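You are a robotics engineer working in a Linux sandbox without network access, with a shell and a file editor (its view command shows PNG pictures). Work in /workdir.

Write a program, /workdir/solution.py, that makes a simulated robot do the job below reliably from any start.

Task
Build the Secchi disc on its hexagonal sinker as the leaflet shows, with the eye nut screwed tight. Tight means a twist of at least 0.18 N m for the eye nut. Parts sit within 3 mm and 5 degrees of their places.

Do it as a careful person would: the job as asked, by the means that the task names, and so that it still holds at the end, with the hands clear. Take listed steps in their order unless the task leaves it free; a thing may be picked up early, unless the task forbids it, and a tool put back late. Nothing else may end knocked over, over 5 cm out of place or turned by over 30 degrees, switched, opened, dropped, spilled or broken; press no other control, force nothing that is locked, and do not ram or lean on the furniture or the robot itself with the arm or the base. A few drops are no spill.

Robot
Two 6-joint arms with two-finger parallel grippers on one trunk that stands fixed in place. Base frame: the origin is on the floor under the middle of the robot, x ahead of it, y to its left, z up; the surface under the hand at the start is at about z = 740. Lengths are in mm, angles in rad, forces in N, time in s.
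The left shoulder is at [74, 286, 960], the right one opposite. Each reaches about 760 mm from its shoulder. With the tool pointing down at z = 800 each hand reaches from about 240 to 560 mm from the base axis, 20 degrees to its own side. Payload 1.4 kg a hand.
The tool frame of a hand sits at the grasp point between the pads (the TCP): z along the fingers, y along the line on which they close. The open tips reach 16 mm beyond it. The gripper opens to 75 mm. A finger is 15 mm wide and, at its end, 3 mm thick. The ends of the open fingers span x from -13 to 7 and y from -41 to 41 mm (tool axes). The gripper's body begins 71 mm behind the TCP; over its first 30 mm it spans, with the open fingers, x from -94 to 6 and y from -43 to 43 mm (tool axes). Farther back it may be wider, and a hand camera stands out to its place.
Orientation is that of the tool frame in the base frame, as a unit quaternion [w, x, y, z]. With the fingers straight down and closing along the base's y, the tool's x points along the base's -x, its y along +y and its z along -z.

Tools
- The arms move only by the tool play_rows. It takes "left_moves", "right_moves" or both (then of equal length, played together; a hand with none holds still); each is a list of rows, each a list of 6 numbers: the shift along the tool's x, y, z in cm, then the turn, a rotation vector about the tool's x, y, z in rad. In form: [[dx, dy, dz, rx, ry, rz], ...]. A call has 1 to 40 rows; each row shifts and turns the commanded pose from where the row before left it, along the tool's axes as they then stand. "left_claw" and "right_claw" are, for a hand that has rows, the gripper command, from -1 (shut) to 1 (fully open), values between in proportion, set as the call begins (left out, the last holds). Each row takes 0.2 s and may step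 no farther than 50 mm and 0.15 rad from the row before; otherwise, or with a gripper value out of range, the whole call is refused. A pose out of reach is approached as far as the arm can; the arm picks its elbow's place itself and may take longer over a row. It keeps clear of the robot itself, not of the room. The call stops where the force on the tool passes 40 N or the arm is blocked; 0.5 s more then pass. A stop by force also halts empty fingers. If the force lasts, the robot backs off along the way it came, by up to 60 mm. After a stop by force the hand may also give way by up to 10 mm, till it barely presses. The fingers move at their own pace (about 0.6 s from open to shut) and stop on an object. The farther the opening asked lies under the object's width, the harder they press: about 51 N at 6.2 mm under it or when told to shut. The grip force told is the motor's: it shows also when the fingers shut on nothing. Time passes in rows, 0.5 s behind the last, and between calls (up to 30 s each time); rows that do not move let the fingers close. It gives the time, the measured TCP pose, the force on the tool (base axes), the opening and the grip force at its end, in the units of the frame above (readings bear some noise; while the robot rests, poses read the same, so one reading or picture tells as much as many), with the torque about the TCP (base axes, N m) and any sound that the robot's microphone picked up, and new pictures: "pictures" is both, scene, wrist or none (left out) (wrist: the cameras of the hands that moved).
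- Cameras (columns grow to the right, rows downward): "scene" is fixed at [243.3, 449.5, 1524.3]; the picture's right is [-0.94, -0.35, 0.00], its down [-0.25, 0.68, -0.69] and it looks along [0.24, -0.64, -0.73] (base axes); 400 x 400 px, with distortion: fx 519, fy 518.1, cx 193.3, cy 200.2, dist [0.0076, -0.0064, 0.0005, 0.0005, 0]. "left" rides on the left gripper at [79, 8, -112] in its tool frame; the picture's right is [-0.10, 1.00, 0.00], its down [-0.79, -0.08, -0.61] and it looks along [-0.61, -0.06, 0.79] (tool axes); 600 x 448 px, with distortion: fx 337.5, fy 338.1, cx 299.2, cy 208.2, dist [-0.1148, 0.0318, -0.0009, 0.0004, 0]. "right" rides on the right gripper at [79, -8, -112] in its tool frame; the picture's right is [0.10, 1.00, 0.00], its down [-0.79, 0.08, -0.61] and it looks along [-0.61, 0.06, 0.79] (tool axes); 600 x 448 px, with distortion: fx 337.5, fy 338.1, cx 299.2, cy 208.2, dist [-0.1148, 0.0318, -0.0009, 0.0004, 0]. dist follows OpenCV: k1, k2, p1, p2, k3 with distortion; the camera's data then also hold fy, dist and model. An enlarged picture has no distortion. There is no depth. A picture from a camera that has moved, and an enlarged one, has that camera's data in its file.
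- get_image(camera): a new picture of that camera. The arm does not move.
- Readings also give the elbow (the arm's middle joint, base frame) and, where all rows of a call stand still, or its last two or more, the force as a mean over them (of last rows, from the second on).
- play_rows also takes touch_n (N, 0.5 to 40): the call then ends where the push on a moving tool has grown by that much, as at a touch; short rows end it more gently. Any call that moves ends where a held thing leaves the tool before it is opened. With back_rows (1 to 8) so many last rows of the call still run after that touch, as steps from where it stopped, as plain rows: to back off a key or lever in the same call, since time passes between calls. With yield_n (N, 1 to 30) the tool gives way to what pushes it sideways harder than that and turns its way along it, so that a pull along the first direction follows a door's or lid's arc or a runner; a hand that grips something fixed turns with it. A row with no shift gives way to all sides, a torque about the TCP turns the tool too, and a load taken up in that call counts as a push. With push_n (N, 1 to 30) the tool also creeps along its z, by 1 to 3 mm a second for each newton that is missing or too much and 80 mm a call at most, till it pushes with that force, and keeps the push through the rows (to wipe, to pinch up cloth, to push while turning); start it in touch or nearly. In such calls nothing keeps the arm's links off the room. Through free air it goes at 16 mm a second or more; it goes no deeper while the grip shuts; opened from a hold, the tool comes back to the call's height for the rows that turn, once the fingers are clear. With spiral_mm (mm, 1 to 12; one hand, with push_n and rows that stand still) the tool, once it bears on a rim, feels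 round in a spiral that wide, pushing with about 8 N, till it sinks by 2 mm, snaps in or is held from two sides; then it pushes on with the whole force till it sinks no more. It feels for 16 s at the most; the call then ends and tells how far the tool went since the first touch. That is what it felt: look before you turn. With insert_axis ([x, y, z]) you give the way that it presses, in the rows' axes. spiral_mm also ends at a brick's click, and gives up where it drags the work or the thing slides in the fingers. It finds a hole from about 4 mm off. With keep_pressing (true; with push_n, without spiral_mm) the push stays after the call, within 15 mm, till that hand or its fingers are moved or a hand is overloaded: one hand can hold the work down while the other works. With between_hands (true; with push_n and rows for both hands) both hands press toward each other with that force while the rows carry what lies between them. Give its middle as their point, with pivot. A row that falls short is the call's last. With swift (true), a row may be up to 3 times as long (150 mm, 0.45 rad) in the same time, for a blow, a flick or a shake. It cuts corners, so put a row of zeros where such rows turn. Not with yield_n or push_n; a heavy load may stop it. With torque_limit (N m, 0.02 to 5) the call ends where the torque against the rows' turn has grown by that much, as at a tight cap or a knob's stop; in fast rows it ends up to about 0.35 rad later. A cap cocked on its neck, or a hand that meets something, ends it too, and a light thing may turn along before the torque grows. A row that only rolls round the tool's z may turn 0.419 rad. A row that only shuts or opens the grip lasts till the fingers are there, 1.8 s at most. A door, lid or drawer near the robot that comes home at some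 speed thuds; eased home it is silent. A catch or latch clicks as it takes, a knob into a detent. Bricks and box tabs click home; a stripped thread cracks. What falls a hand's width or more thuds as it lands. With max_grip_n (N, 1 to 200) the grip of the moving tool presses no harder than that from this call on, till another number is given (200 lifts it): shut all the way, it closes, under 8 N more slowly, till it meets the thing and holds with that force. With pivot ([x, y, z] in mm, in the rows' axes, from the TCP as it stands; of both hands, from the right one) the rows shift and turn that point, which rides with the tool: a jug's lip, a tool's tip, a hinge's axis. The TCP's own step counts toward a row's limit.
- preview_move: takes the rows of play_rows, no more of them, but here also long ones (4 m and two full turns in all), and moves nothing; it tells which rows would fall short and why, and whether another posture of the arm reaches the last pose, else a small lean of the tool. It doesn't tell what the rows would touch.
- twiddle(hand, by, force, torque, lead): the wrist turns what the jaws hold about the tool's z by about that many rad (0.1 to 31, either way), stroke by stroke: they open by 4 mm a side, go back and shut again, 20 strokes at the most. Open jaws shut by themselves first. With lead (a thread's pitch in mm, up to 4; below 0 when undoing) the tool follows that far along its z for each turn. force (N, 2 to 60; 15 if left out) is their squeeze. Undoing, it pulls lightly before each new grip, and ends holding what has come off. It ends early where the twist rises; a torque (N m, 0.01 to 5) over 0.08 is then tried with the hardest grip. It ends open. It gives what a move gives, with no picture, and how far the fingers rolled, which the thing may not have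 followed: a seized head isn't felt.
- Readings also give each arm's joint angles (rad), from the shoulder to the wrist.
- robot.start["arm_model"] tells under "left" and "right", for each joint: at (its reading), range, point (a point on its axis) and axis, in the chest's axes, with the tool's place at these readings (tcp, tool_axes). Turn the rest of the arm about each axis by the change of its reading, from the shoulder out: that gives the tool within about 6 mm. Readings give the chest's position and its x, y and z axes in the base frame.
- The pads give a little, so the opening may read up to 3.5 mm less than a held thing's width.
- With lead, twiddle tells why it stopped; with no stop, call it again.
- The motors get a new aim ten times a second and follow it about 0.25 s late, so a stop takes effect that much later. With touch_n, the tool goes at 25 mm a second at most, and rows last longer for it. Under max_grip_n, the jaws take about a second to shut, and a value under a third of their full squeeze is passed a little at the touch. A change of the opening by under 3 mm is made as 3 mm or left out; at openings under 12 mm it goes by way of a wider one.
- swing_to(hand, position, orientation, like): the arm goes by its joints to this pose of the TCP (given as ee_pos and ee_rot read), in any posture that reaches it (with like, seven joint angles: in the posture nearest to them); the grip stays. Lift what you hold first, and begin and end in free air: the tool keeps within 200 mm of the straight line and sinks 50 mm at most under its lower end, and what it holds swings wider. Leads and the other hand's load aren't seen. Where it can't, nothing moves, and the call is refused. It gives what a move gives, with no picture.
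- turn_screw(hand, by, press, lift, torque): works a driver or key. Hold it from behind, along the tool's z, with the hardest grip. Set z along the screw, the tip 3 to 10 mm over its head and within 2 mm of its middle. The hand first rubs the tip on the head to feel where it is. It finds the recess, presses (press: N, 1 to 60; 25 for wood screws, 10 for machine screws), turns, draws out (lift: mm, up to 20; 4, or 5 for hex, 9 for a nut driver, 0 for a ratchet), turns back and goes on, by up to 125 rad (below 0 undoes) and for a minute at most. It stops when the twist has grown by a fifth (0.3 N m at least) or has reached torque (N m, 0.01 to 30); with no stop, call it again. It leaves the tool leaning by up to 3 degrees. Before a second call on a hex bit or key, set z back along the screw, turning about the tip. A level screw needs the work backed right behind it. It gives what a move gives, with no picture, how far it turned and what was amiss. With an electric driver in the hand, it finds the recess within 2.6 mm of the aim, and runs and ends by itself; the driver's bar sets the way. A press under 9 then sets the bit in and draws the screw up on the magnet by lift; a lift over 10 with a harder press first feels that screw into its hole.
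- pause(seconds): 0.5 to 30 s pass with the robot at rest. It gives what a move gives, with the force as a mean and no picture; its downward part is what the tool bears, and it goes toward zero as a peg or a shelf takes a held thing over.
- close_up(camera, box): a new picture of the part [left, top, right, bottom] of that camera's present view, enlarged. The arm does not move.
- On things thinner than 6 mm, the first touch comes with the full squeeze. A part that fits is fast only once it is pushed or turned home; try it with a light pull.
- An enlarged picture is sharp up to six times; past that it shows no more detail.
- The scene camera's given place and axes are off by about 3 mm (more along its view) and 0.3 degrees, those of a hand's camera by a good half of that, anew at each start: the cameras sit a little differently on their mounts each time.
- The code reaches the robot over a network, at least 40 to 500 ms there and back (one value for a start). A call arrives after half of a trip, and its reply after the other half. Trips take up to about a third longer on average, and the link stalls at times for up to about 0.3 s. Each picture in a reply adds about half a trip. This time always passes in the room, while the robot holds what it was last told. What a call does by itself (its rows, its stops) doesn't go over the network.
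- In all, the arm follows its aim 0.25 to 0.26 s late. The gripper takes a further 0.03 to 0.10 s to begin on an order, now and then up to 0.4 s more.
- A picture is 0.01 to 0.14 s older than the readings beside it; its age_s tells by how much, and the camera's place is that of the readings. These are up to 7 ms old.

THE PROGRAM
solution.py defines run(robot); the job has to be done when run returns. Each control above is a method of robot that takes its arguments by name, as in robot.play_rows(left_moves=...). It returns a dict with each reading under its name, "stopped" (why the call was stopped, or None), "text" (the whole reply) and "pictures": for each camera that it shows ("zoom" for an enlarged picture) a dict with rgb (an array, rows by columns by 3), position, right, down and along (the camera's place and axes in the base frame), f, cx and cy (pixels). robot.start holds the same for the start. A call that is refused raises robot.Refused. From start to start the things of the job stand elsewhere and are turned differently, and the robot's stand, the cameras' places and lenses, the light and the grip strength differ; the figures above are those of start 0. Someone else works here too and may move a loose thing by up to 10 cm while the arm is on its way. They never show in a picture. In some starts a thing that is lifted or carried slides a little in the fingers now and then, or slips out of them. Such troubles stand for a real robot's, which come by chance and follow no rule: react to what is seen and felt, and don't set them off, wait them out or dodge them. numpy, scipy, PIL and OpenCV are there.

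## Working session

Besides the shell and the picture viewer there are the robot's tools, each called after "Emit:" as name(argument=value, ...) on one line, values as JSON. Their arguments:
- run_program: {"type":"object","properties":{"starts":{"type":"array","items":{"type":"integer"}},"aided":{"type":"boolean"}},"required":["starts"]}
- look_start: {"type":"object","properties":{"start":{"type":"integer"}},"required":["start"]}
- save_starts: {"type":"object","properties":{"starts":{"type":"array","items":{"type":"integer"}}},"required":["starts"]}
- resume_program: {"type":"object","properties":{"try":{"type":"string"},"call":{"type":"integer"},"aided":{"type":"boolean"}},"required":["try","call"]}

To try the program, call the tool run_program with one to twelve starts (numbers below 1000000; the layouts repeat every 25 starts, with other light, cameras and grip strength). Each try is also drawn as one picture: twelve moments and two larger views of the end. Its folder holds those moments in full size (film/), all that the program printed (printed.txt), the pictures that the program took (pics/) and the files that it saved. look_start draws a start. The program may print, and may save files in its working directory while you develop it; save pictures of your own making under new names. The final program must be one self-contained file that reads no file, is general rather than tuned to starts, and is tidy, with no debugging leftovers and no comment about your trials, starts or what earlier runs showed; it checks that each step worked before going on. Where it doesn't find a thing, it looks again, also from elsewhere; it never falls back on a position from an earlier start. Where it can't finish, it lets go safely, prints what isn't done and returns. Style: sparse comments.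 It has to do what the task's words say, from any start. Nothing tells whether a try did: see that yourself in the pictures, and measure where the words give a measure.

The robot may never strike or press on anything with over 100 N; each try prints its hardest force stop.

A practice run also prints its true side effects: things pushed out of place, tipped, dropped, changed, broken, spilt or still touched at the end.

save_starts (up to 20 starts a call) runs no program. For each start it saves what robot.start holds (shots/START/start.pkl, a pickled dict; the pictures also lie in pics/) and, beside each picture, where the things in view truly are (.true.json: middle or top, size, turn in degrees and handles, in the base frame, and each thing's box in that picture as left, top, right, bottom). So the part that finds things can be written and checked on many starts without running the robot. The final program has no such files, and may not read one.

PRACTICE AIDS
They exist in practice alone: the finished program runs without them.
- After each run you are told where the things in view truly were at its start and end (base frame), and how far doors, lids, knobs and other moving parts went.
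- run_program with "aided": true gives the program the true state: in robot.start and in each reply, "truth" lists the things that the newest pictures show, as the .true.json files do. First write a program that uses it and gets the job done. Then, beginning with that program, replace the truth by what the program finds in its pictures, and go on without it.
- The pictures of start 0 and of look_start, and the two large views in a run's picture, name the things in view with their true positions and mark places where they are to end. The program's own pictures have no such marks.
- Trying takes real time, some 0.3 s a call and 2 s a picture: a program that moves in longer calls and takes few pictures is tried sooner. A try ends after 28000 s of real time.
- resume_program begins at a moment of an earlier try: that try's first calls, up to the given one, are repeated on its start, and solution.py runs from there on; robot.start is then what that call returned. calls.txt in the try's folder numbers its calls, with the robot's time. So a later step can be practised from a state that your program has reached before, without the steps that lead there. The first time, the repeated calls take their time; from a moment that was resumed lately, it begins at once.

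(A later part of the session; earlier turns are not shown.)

View /workdir/m.png

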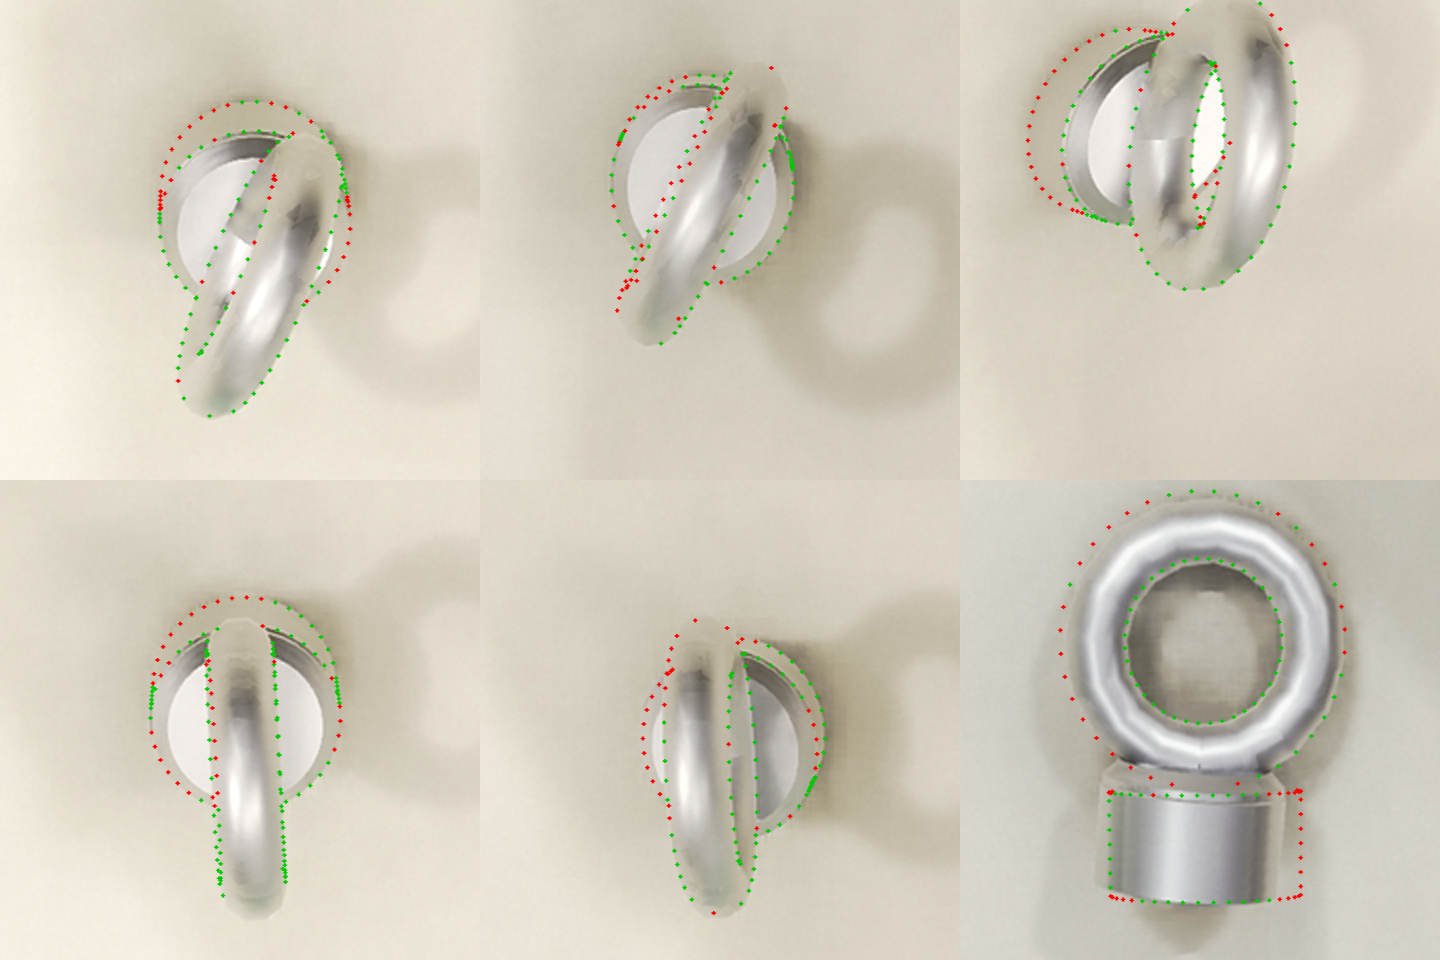

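```bash
cd /workdir && ls && wc -l dev/*.py && cat mk.sh && diff -r old/dev6 dev | grep -v pycache | head -300
```

```text
__pycache__
body.py
body2.py
body3.py
body4.py
body5.py
build.sh
dev
dims.py
dv.py
dy.py
ed.py
f1.txt
f2.txt
fake.py
gt.py
gt32.pkl
gt57.pkl
gt7.pkl
ht.py
ht2.py
kin0.py
kp.py
lay.py
m.png
m_left.png
m_right.png
m_scene.png
mk.sh
mont.py
mt.py
mt2.py
mt3.py
nt.py
nt2.py
off.py
old
pics
reg.py
runs
sheet.py
shots
sm.sh
solution.py
sq.py
sq2.py
start0
t.py
t1.py
t2.py
t3.py
t4.py
tab.py
  233 dev/arm.py
  243 dev/bench.py
   72 dev/cam.py
   79 dev/dbg.py
   30 dev/exp.py
  182 dev/fit.py
  480 dev/job.py
  102 dev/kin.py
  158 dev/parts.py
  228 dev/plan.py
  105 dev/shapes.py
 1912 total
#!/bin/bash
# mk.sh -> dev build ;  mk.sh resume RUNDIR CALL -> dev build with a checkpoint ; mk.sh final -> stripped build
cd /workdir
M="kin cam fit shapes parts arm bench plan job"
if [ "$1" = final ]; then for m in $M; do cat dev/$m.py; done | grep -v '# dbg$' > solution.py
else for m in $M dbg; do cat dev/$m.py; done > solution.py; fi
if [ "$1" = resume ]; then python3 -c "
import pickle,base64;print('RESUME =',base64.b64encode(pickle.load(open('runs/$2/ck.pkl','rb'))[$3]))" >> solution.py; fi
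python3 -c "import ast;ast.parse(open('solution.py').read())"
diff -r old/dev6/arm.py dev/arm.py
38a39,40
>         self.lens, self.mount, self.mount_support = View(robot.start['pictures'][name]), np.zeros(3), 0.0
>         self.lens.R, self.lens.t = self.read[1].T @ self.lens.R, (self.lens.t - self.read[0]) @ self.read[1]
88a91
>         short = False
94,95c97,100
<         astray = np.linalg.norm(p0 - self.read[0]) > 30 or np.linalg.norm(rotvec(R0.T @ self.read[1])) > 0.15
<         self.aim = self.read if astray else (p0, R0)
---
>             short = short or 'out of reach' in self.reply['text']
>         lag = max(np.linalg.norm(p0 - self.read[0]), 200 * np.linalg.norm(rotvec(R0.T @ self.read[1])))
>         if short: log('SHORT', round(lag), self.reply['text'].split('out of reach')[-1][:130])  # dbg
>         self.aim = self.read if lag > (12 if short else 50) else (p0, R0)
135c140
<         """Comes straight down on a pose in shrinking steps; where the hand sinks no more, it stops and eases off."""
---
>         """Comes straight down on a pose in shrinking steps; where the hand sinks no more, it eases off and tells so."""
140c145
<                 return
---
>                 return True
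146a152
>         return above > 0.7
197,207c203,212
<         """Measures where the camera sits by the fingers that it sees."""
<         self.mount = np.zeros(3)
<         view = self.adopt(pic)
<         view.R, view.t = self.R.T @ view.R, (view.t - self.p) @ self.R
<         view.hidden[:] = 0
<         fit = Fit([view], lambda eye: finger_edges(self.gap), np.eye(3), np.zeros(3), [1e-5] * 3 + [1.5] * 3, (4, 3, 2, 1, 1))
<         if fit.support > 0.45:
<             self.mount = -fit.t
<         view.t = view.t + self.mount
<         self.lens = view
<         log('mount', self.name, self.mount, round(fit.support, 2))  # dbg
---
>         """Measures where the camera sits by the fingers that it sees; the clearest picture counts."""
>         view, along = View(pic), np.r_[0, 0, 0, self.lens.R[:, 2]]
>         view.R, view.t = self.lens.R, self.lens.t - self.mount
>         cov = np.diag([1e-10] * 3 + [4.0] * 3) + 16 * np.outer(along, along)
>         for depth in (0, -7, 7):
>             fit = Fit([view], lambda eye: finger_edges(self.gap), np.eye(3), np.zeros(3), cov, (6, 4, 3, 2, 1, 1), depth * along)
>             if fit.support > self.mount_support:
>                 self.lens.t, self.mount, self.mount_support = view.t - fit.t, -fit.t, fit.support
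>         log('mount', self.name, self.mount, round(self.mount_support, 2))  # dbg
>         return self.mount_support > 0.55
diff -r old/dev6/bench.py dev/bench.py
193a194,197
>         for other in self.loose():
>             if other not in (part, disc) and other.t is not None and view.scale(other.t) > 1.04 * view.scale(X):
>                 for hull in other.hulls():
>                     view.hide(hull, int(1.5 * view.scale(other.t)))
diff -r old/dev6/dbg.py dev/dbg.py
6a7,12
> LIMIT = 100000
> import io, builtins
> LOG = io.StringIO()
> def print(*a, **k):
>     if 'file' not in k: builtins.print(*a, file=LOG)
>     builtins.print(*a, **k)
8c14
<     print('[%d]' % LAST['n'], *a, flush=True)
---
>     print('[%d]' % LAST['n'], *a, flush=True, file=LOG)
60a67
>             if LAST['n'] > LIMIT: raise SystemExit
66c73,74
<         robot.start['pictures'] = dict(left=None, right=None); Arm.find_mount = lambda *a: None
---
>         blank = dict(rgb=np.zeros((8, 8, 3), np.uint8), right=[1, 0, 0], down=[0, 1, 0], along=[0, 0, 1], position=[0, 0, 0], f=1, cx=0, cy=0)
>         robot.start['pictures'] = dict(left=blank, right=blank); Arm.find_mount = lambda *a: None
69a78
>         open('log.txt', 'w').write(LOG.getvalue())
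diff -r old/dev6/job.py dev/job.py
73c73
<             if fit is not None and fit.count > 30 and fit.support > max(SURE, GOOD - 0.01 * part.misses):
---
>             if fit is not None and fit.count > max(30, 45 - part.misses) and fit.support > max(SURE, GOOD - 0.01 * part.misses):
107c107
<                 if self.bench.guess_board(arm, pic) and self.bench.calibrate(arm, pic):
---
>                 if arm.find_mount(pic) and self.bench.guess_board(arm, pic) and self.bench.calibrate(arm, pic):
172,175c172,174
<     def pick(self, part, onward):
<         """Takes a part with a grasp that `onward` rates well."""
<         g = self.approach(part, onward)
<         arm, planned = g.arm, part.t
---
>     def reach_round(self, part, g):
>         """Brings the open fingers down round a part, by what the camera sees of it."""
>         arm, planned, stops = g.arm, part.t, 0
185,186c184,187
<             log('miss', miss, arm.force)  # dbg
<             if (np.abs(miss - 0.4 * UP) < allowed + 0.15 * attempt).all():
---
>             log('miss', miss, arm.force, stops)  # dbg
>             if (np.abs(miss - 0.4 * UP) < allowed + 0.15 * attempt + 1.5 * stops * UP).all():
>                 return
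>             if stops == 2:
188,191c189,198
<             arm.settle(p + 4 * UP, g.R, 1.0, 1.8)
<             arm.lower(p, g.R, 3)
<         else:
<             raise Trouble('the fingers do not get to the %s' % part.name)
---
>             arm.settle(p + (4 - miss[2] * (stops > 0)) * UP, g.R, 1.0, 1.8)
>             stops += arm.lower(p, g.R, 3)
>         raise Trouble('the fingers do not get to the %s' % part.name)
> 
>     def pick(self, part, onward):
>         """Takes a part with a grasp that `onward` rates well."""
>         g = self.approach(part, onward)
>         arm = g.arm
>         self.plan.bad_grasps.append(g)
>         self.reach_round(part, g)
193c200
<         log('gap', arm.gap, arm.reply[arm.name + '_gripper_force'], arm.p - p, arm.force)  # dbg
---
>         log('gap', arm.gap, arm.reply[arm.name + '_gripper_force'], arm.p - g.p, arm.force)  # dbg
196a204
>         self.plan.bad_grasps.pop()
diff -r old/dev6/parts.py dev/parts.py
38a39,41
>     def hulls(self):
>         return [self.outline()]
> 
136a140,142
> 
>     def hulls(self):
>         return np.split(self.outline(), 2)
diff -r old/dev6/plan.py dev/plan.py
49c49
<         self.bench, self.bad_spots = bench, []
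---
>         self.bench, self.bad_spots, self.bad_grasps = bench, [], []
108a109,117
>     def drawbacks(self, part, g):
>         """What speaks against a grasp: things between the camera and the part, and like grasps that have failed."""
>         P = part.outline()[::3] + 2 * UP
>         sight = g.p + g.R @ CAMERA_AT - P
>         hidden = (self.bench.room(P[:, None] + np.linspace(0.05, 0.7, 14)[:, None] * sight[:, None], part) < 0).any(1)
>         failed = [np.exp(-np.linalg.norm(rotvec(bad.R @ g.R.T)) ** 2 / 0.3) for bad in self.bad_grasps
>                   if bad.arm is g.arm and np.linalg.norm(bad.p - g.p) < 12]
>         return 25 * hidden.mean() + 10 * sum(failed)
> 
136c145
<             merit = g.merit + onward(g.arm, g.R, hold_of(part, g), g.gap)
---
>             merit = g.merit - self.drawbacks(part, g) + onward(g.arm, g.R, hold_of(part, g), g.gap)
```

```bash
cd /workdir && cat dev/job.py
```

```text
class Trouble(Exception):
    pass


class OutOfReach(Trouble):
    pass


class Job:
    def __init__(self, robot):
        self.bench = Bench()
        self.plan = Planner(self.bench)
        self.arms = [Arm(robot, 'right'), Arm(robot, 'left')]
        self.arm, self.setbacks = None, (Trouble, robot.Refused)
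        self.board_found = self.undoing = self.wrenched = self.tight = False

    # Moving

    def park(self):
        if self.arm is not None:
            self.travel(self.arm, *true_pose(self.arm.side, self.arm.home, 0, self.arm.error))
            self.arm = None

    def travel(self, arm, p, R, gap=None):
        if arm is not self.arm:
            self.park()
        self.arm = arm
        if gap is not None and abs(gap - arm.gap) > 3:
            arm.grip(gap)
        free, stops = self.plan.route(arm, p, R)
        log('travel', arm.name, p, round(free, 1), len(stops))  # dbg
        if free < -2:
            raise Trouble('no clear way for the %s hand' % arm.name)
        sag = arm.sag() if self.bench.held is self.bench.disc else 0
        for q in stops:
            if arm.swing([q + sag], rest=1):
                raise Trouble('the %s hand was stopped on its way' % arm.name)

    def rise(self, height):
        """Goes straight up; what is on the stud is taken right off it."""
        part = self.bench.held
        if part is not None and np.linalg.norm(part.sole()[:2]) < 10:
            height = max(height, STUD_H + 20 - part.sole()[2])
        self.arm.lift(height, 10 if part is self.bench.disc else height)

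    def let_go(self):
        part = self.bench.held
        R = tipped(part.R, UP) if part.R[2, 2] > 0.9 else part.R
        part.put(R, part.sole() + part.foot * R[:, 2])
        self.arm.grip(min(75, self.arm.gap + 14))

    # Looking

    def scan(self):
        """Corrects the arm by a picture, notes which parts have gone from their places and looks for missing ones."""
        arm, bench = self.arm, self.bench
        pic = arm.look()
        bench.calibrate(arm, pic)
        for part in bench.loose():
            if part.t is not None and bench.gone(bench.cover(bench.view(arm, pic), part, part.t), part):
                log('gone', part.name, truly(self, part))  # dbg
                self.measure(part)
        for part in bench.loose():
            if part.t is None:
                self.seek(part, bench.view(arm, pic))

    def seek(self, part, view):
        """Enlarges the places of a picture where a missing part may be; with each miss, a poorer fit will do."""
        def accept(fit):
            log('spot', part.name, fit and (round(fit.support, 2), round(fit.count), fit.t, fit.R[:, 2], truly(self, part, fit)))  # dbg
            if fit is not None and fit.count > max(30, 45 - part.misses) and fit.support > max(SURE, GOOD - 0.01 * part.misses):
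                part.put(fit.R, fit.t)
            part.misses += 1
        bench = self.bench
        if part.last_seen is not None and np.linalg.norm(part.last_seen[:2]) < 70 and view.sees(STUD_H * UP):
            accept(bench.on_stud(self.zoom(part, (bench.top() + STUD_H + part.height) / 2 * UP, 35), part))
        for uv in bench.spots(view, part):
            if part.t is None:
                X = bench.surface(view, uv, 8)
                accept(bench.identify(self.zoom(part, X + 8 * UP, 22), part, X))

    def zoom(self, part, X, margin=10):
        view = self.arm.adopt(self.arm.zoom(X, part.size + margin))
        if self.bench.held not in (None, part):
            view.hide(self.bench.held.outline(), 4)
        return self.bench.cover(view, part, X)

    def visit(self, X, swerve=0.0, distance=330.0, arms=None):
        """Looks at X with the hand that gets there best."""
        for arm in arms or sorted(self.arms, key=lambda arm: abs(arm.bearing(X)) - 0.3 * (arm is self.arm)):
            pose = self.plan.vantage(arm, np.array(X, float), swerve * arm.side, distance)
            if pose is not None:
                self.travel(arm, *pose, gap=75)
                return self.scan()

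    def find_board(self):
        """Lets each arm find the board and learn its own errors from it."""
        for arm in sorted(self.arms, key=lambda arm: abs(arm.read[0][1])):
            arm.swing([arm.home], gap=75)
        for arm in self.arms[::-1]:
            self.park()
            for x, y, yaw in ((340, 190, 0.2), (300, 60, 0.0), (340, 330, -0.1), (260, 200, 0.4)):
                arm.swing([inverse(arm.side, np.array([x, arm.side * y, 980.0]), tool_rot(-arm.side * yaw))[0]], rest=1)
                pic = arm.look()
                if arm.find_mount(pic) and self.bench.guess_board(arm, pic) and self.bench.calibrate(arm, pic):
                    break
            else:
                arm.swing([arm.home])
                raise Trouble('the board was not found')
            self.arm = arm
            self.scan()
            self.visit([0, 100 * (arm.side > 0), 0], 0.3, 270, [arm])
        self.board_found = True

    def find(self, part):
        """Looks from one place after another until a part is found."""
        places = [(0, -200), (-20, -40), (-130, -120), (0, 110), (-20, -340), (-150, 100), (-170, -300), (-40, 330)]
        if part.last_seen is not None:
            places.insert(0, part.last_seen[:2])
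        for swerve, (x, y) in product((0.0, 0.5, -0.5), places):
            if part.t is None:
                self.visit([x, y, 0], swerve)
        if part.t is None:
            raise OutOfReach('the %s was not found' % part.name)

    def measure(self, part):
        """Refits a lying part in an enlarged picture; if it isn't there, it counts as lost."""
        view = self.zoom(part, part.t)
        fit = self.bench.refit(view, part)
        log('measure', part.name, round(fit.support, 2), round(fit.count), fit.t, fit.R[:, 2], round(np.degrees(yaw_of(fit.R)), 1), truly(self, part, fit))  # dbg
        keep('measure', view, part, fit)  # dbg
        if fit.support < SURE:
            part.lose()
            return False
        part.put(fit.R, fit.t)
        return True

    def measure_held(self):
        """Refits the held part in an enlarged picture."""
        arm, part = self.arm, self.bench.held
        if arm.gap < EMPTY:
            raise Trouble('the %s slipped out' % part.name)
        view = self.zoom(part, part.t)
        fit = self.bench.refit_held(view, part)
        log('held', part.name, round(fit.support, 2), round(fit.count), (fit.t - arm.p) @ arm.R, fit.R[:, 2] @ arm.R, arm.gap, fit.t, truly(self, part, fit))  # dbg
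        keep('held', view, part, fit, arm)  # dbg
        if fit.support < 0.45:
            raise Trouble('the %s is not in the fingers as it should be' % part.name)
        part.put(fit.R, fit.t, arm)

    # Handling

    def approach(self, part, onward):
        """Hovers over a part that has been measured from there; gives the grasp."""
        measured = False
        for _ in range(6):
            self.find(part)
            g = self.plan.grasp(self.arms, part, onward)
            if g is None:
                part.lose()
                raise OutOfReach('there is no way to take the %s' % part.name)
            log('grasp', part.name, g.arm.name, round(g.merit, 1), g.p, round(wrap(heading(g.R) - g.arm.bearing(g.p)), 2), round(np.arctan2(-g.R[2, 0], -g.R[2, 2]), 2), g.gap)  # dbg
            if measured and np.linalg.norm(g.p + HOVER * UP - g.arm.p) < 15 and np.linalg.norm(rotvec(g.R @ g.arm.R.T)) < 0.2:
                return g
            self.travel(g.arm, g.p + HOVER * UP, g.R, g.gap)
            self.scan()
            measured = part.t is not None and self.measure(part)
        raise Trouble('the %s keeps moving' % part.name)

    def reach_round(self, part, g):
        """Brings the open fingers down round a part, by what the camera sees of it."""
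        arm, planned, stops = g.arm, part.t, 0
        allowed = np.array([1.7, 2.5, 1.7] if g.width > 15 else [3.5, 4.0, 2.5])
        arm.go(g.p + 14 * UP, g.R, step=8, gap=g.gap)
        arm.settle(g.p + 14 * UP, g.R, 2.0, 3.0)
        self.bench.calibrate(arm, arm.look())
        for attempt in range(6):
            if not self.measure(part) or np.linalg.norm(part.t - planned) > 6:
                raise Trouble('the %s is not where it was' % part.name)
            p = g.p + (part.t - planned) * [1, 1, 0.5]
            miss = arm.miss(p, g.R, FINGER_CORNER) @ rz(heading(g.R))
            log('miss', miss, arm.force, stops)  # dbg
            if (np.abs(miss - 0.4 * UP) < allowed + 0.15 * attempt + 1.5 * stops * UP).all():
                return
            if stops == 2:
                break
            arm.settle(p + (4 - miss[2] * (stops > 0)) * UP, g.R, 1.0, 1.8)
            stops += arm.lower(p, g.R, 3)
        raise Trouble('the fingers do not get to the %s' % part.name)

    def pick(self, part, onward):
        """Takes a part with a grasp that `onward` rates well."""
        g = self.approach(part, onward)
        arm = g.arm
        self.plan.bad_grasps.append(g)
        self.reach_round(part, g)
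        arm.grip(0, part.force)
        log('gap', arm.gap, arm.reply[arm.name + '_gripper_force'], arm.p - g.p, arm.force)  # dbg
        if not -5 < arm.gap - g.width < 3:
            arm.grip(g.gap)
            raise Trouble('the fingers missed the %s' % part.name)
        self.plan.bad_grasps.pop()
        part.put(part.R, part.t, arm)
        part.steady = self.wrenched = False
        self.rise(HOVER)
        self.measure_held()

    def carry_to_spot(self):
        """Holds the part over a place that is seen to be free; gives the pose that sets it down there."""
        arm, part = self.arm, self.bench.held
        for _ in range(3):
            pose = self.plan.spot(arm, part)
            if pose is None:
                self.measure_held()
                raise Trouble('there is no free place for the %s' % part.name)
            self.travel(arm, pose[0] + 30 * UP, pose[1])
            self.scan()
            if self.bench.room(part.outline() - 20 * UP).min() > 5:
                break
        return pose

    def set_aside(self):
        """Sets the held part down; where it stops high over the surface, another place is tried."""
        arm, part = self.arm, self.bench.held
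        for last in (False, True):
            p, R = self.carry_to_spot()
            arm.settle(p + 12 * UP, R, 3, 4)
            arm.lower(p, R, 5)
            log('aside', part.name, part.t, part.R[:, 2], arm.p - p, truly(self, part))  # dbg
            if last or floor_depth(part.outline()).min() < 6:
                break
            self.plan.bad_spots.append(part.t)
            self.rise(30)
        self.let_go()
        self.rise(HOVER)
        self.scan()
        if part.t is not None:
            self.measure(part)

    def move_aside(self, part):
        """Moves a part out of the way; the nut is stood up, or else laid so that it can be."""
        def onward(arm, R, hold, gap):
            tilt = standing_tilt(part, R, hold) if part is self.bench.nut else 0.0
            return -30.0 if tilt is None else -30 * tilt
        self.pick(part, onward)
        self.set_aside()

    def pose_for(self, X, R):
        """The tool's pose, near the axes R, that holds the part upright with the mouth of its hole at X."""
        part = self.bench.held
        Rh, th = part.pose
        R = tipped(R, Rh[:, 2])
        if part is self.bench.disc:
            R = rz(DISC_LEAD - wrap(2 * yaw_of(R @ Rh)) / 2) @ R
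        return X - R @ part.mouth(), R

    def aim_at_stud(self, xy, R):
        """Holds the part's mouth just over the stud."""
        arm, part = self.arm, self.bench.held
        for _ in range(3):
            arm.settle(*self.pose_for(np.r_[xy, STUD_H + 3.5], R), 0.6, 1.5, part.mouth())
            self.bench.calibrate(arm, arm.look())
            self.measure_held()
            if np.linalg.norm(part.sole()[:2] - xy) < 1.0 and part.R[2, 2] > np.cos(0.03):
                break

    def enter(self, xy, R):
        """Lowers the held part on the stud's tip; tells whether that went into the hole."""
        part = self.bench.held
        for _ in range(2):
            self.arm.lower(*self.pose_for(np.r_[xy, STUD_H - 7], R), 2.5, part.mouth())
            self.measure_held()
            log('try', xy, part.sole())  # dbg
            xy, depth = part.sole()[:2], STUD_H - part.sole()[2]
            if depth > (2.3 if part is self.bench.nut else 4.5):
                return True
            if depth < 1.8:
                break
        return False

    def thread(self):
        """Puts the held part over the stud and lowers it as far as it goes; each miss tells where the stud is not."""
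        arm, part, bench = self.arm, self.bench.held, self.bench
        _, R = self.plan.at_stud(arm, part, arm.R, part.pose, arm.gap + 14)
        if R is None:
            raise Trouble('the %s cannot be brought to the stud as it is held' % part.name)
        self.travel(arm, *self.pose_for((STUD_H + (30 if part is bench.disc else 18)) * UP, R))
        bench.calibrate(arm, arm.look())
        self.measure_held()
        places = np.mgrid[-6:6.1:0.5, -5:5.1:0.5].reshape(2, -1).T
        odds = (1 + np.square(places / [2.6, 1.9]).sum(1)) ** -3
        places = places @ rz(heading(R))[:2, :2].T

        def near(xy):
            return np.exp(-0.5 * (np.linalg.norm(places - xy, axis=1) / 1.2) ** 3)
        for _ in range(18):
            xy = max(places, key=lambda xy: near(xy) @ odds)
            self.aim_at_stud(xy, R)
            above, start = arm.aim, part.sole()[:2]
            if self.enter(xy, R):
                break
            odds *= (1 - 0.4 * near((start + xy) / 2)) * (1 - 0.5 * near(part.sole()[:2]))
            arm.send([(above[0] + 4 * UP, above[1])], step=4)
        else:
            raise Trouble('the %s does not find the stud' % part.name)
        if part is not bench.nut:
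            arm.lower(*self.pose_for(np.r_[part.sole()[:2], bench.top() + 0.5], R), 7, part.mouth())
        self.let_go()
        self.rise(max(HOVER, STUD_H + 30 - arm.p[2]))

    def inspect(self, part):
        """Measures a part that should sit on the stud; tells whether it does."""
        self.visit(part.t, 0.0, 320 if part is self.bench.disc else 240)
        return part.t is not None and self.measure(part) and self.bench.seated(part)

    def rehearse(self, part, onward):
        """Corrects the empty arm where it will thread a part that hides the board from its camera."""
        g = self.plan.grasp(self.arms, part, onward)
        R = g and self.plan.at_stud(g.arm, part, g.R, hold_of(part, g), g.gap)[1]
        if R is not None:
            p = STUD_H * UP - R @ g.R.T @ (part.sole() - g.p)
            for height in (60, 15):
                self.travel(g.arm, p + height * UP, R, 75)
                self.scan()

    def mount(self, part):
        bench = self.bench

        def onward(arm, R, hold, gap):
            return max(-60, self.plan.at_stud(arm, part, R, hold, gap)[0])
        if not bench.seated(part):
            if part is bench.disc:
                self.rehearse(part, onward)
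            self.pick(part, onward)
            self.thread()
            if not self.inspect(part):
                raise Trouble('the %s does not sit on the stud' % part.name)
        part.put(tipped(part.R, UP), (part.t[2] if part is bench.nut else bench.top() + part.foot) * UP)
        part.steady = True
        bench.stack.append(part)

    # Screwing

    def stroke(self, eye, yaw, last, lean):
        """Turns the nut on with a light grip, which gives way at the stop, and from there in small steps with a growing one."""
        arm, force = self.arm, 12
        arm.grip(0, force)
        log('stroke', arm.gap, arm.twist, truly(self, self.bench.nut))  # dbg
        while arm.twist < TIGHT:
            if arm.gap < EMPTY:
                raise Trouble('the fingers missed the eye nut')
            if yaw < last + 0.01:
                return False
            resists = arm.gap > 10 or arm.twist > 0.25
            force = max(force + 5, 22) if resists else 12
            yaw = max(yaw - (0.03 if resists else 0.35), last)
            stopped = arm.nudge(*wrench_pose(eye, yaw, lean), 0.6 if resists else 1.0, turn=0.08,
                                gap=0, max_grip_n=min(force, 50), rest=2 * resists)
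            log('turn', round(yaw, 2), force, arm.twist, arm.gap, arm.force, arm.p - wrench_pose(eye, yaw, lean)[0])  # dbg
            if stopped:
                raise Trouble('the hand was stopped while it turned the eye nut')
        return True

    def screw(self):
        bench, nut = self.bench, self.bench.nut
        sweeps = {arm: self.plan.sweep(arm, nut.t) for arm in self.arms}
        arm = max(self.arms, key=lambda arm: sweeps[arm][0] + 0.25 * (arm is self.arm))
        _, lean, first, last = sweeps[arm]
        log('sweep', arm.name, np.array(sweeps[arm]))  # dbg
        yaw, eye = (first + last) / 2, nut.t.copy()
        self.travel(arm, *wrench_pose(eye + HOVER * UP, yaw, lean), gap=WRENCH_GAP)
        bench.calibrate(arm, arm.look())
        arm.go(*wrench_pose(eye, yaw, lean), step=10)
        for count in range(24):
            arm.send([arm.reading_for(*wrench_pose(eye, a, lean)) for a in np.linspace(yaw, first, 20)[1:]], turn=0.13)
            if count % 4 == 0:
                bench.calibrate(arm, arm.look(), 0.05)
            arm.settle(*wrench_pose(eye, first, lean), 1.5, 2.0, tries=6)
            try:
                tight = self.stroke(eye, first, last, lean)
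            finally:
                arm.grip(WRENCH_GAP)
            yaw, eye[2] = last, max(eye[2] - 0.6, bench.top() + nut.foot)
            nut.put(rz(heading(arm.R)), eye.copy())
            if tight:
                break
        self.rise(HOVER)
        return tight

    def fasten(self):
        """Screws the nut on; once it has been seen again, checks that it stopped on the collar."""
        bench, nut = self.bench, self.bench.nut
        if self.wrenched:
            self.wrenched, self.tight = False, nut.sole()[2] < bench.top() + 2.5
            return
        try:
            self.wrenched = self.screw()
        except Trouble:
            nut.lose()
            raise
        finally:
            bench.stack.remove(nut)
        if not self.inspect(nut):
            raise Trouble('the eye nut is not seen on the stud')

    # The whole job

    def step(self):
        bench = self.bench
        if bench.held is not None:
            return self.set_aside()
        if bench.nut in bench.stack:
            return self.fasten()
        if self.undoing and bench.disc in bench.stack:
            return self.move_aside(bench.stack.pop())
        self.undoing = False
        for part in bench.loose() if bench.disc not in bench.stack else ():
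            self.find(part)
        part = bench.next_part()
        self.find(part)
        if part is bench.nut and not part.stands():
            return self.move_aside(part)
        if part is bench.disc:
            for other in bench.loose():
                if other is not part and np.linalg.norm(other.t[:2]) < COVERED:
                    return self.move_aside(other)
        self.mount(part)

    def back_off(self):
        if self.arm is not None:
            if self.arm.p[2] < STUD_H + 70:
                self.rise(30)
            if self.bench.held is not None and self.arm.gap < EMPTY:
                self.bench.held.lose()

    def work(self):
        misses = 0
        for _ in range(40):
            try:
                if not self.board_found:
                    self.find_board()
                checkpoint(self)  # dbg
                self.step()
                misses = 0
            except self.setbacks as trouble:
                print('Trying again:', trouble)
                misses = misses + 1 if isinstance(trouble, OutOfReach) else 0
                self.undoing = misses == 2
                self.back_off()
            if self.tight or misses > 3:
                break

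    def finish(self):
        """Leaves the hands empty and clear."""
        if self.bench.held is not None:
            try:
                self.set_aside()
            except self.setbacks:
                self.back_off()
        if self.bench.held is not None:
            self.arm.lower(np.r_[self.arm.p[:2], TABLE], self.arm.R, 8)
            self.let_go()
            self.rise(HOVER)
        self.park()


def run(robot):
    job = Job(robot)
    resume(job)  # dbg
    try:
        job.work()
        job.finish()
    except job.setbacks as trouble:
        print('The hands are not clear:', trouble)
    missing = [part.name for part in job.bench.parts if part not in job.bench.stack]
    if missing:
        print('Not done: not on the sinker:', ', '.join(missing))
    print('The Secchi disc is built and its eye nut is tight.' if job.tight else 'Not done: the eye nut is not tight.')
```

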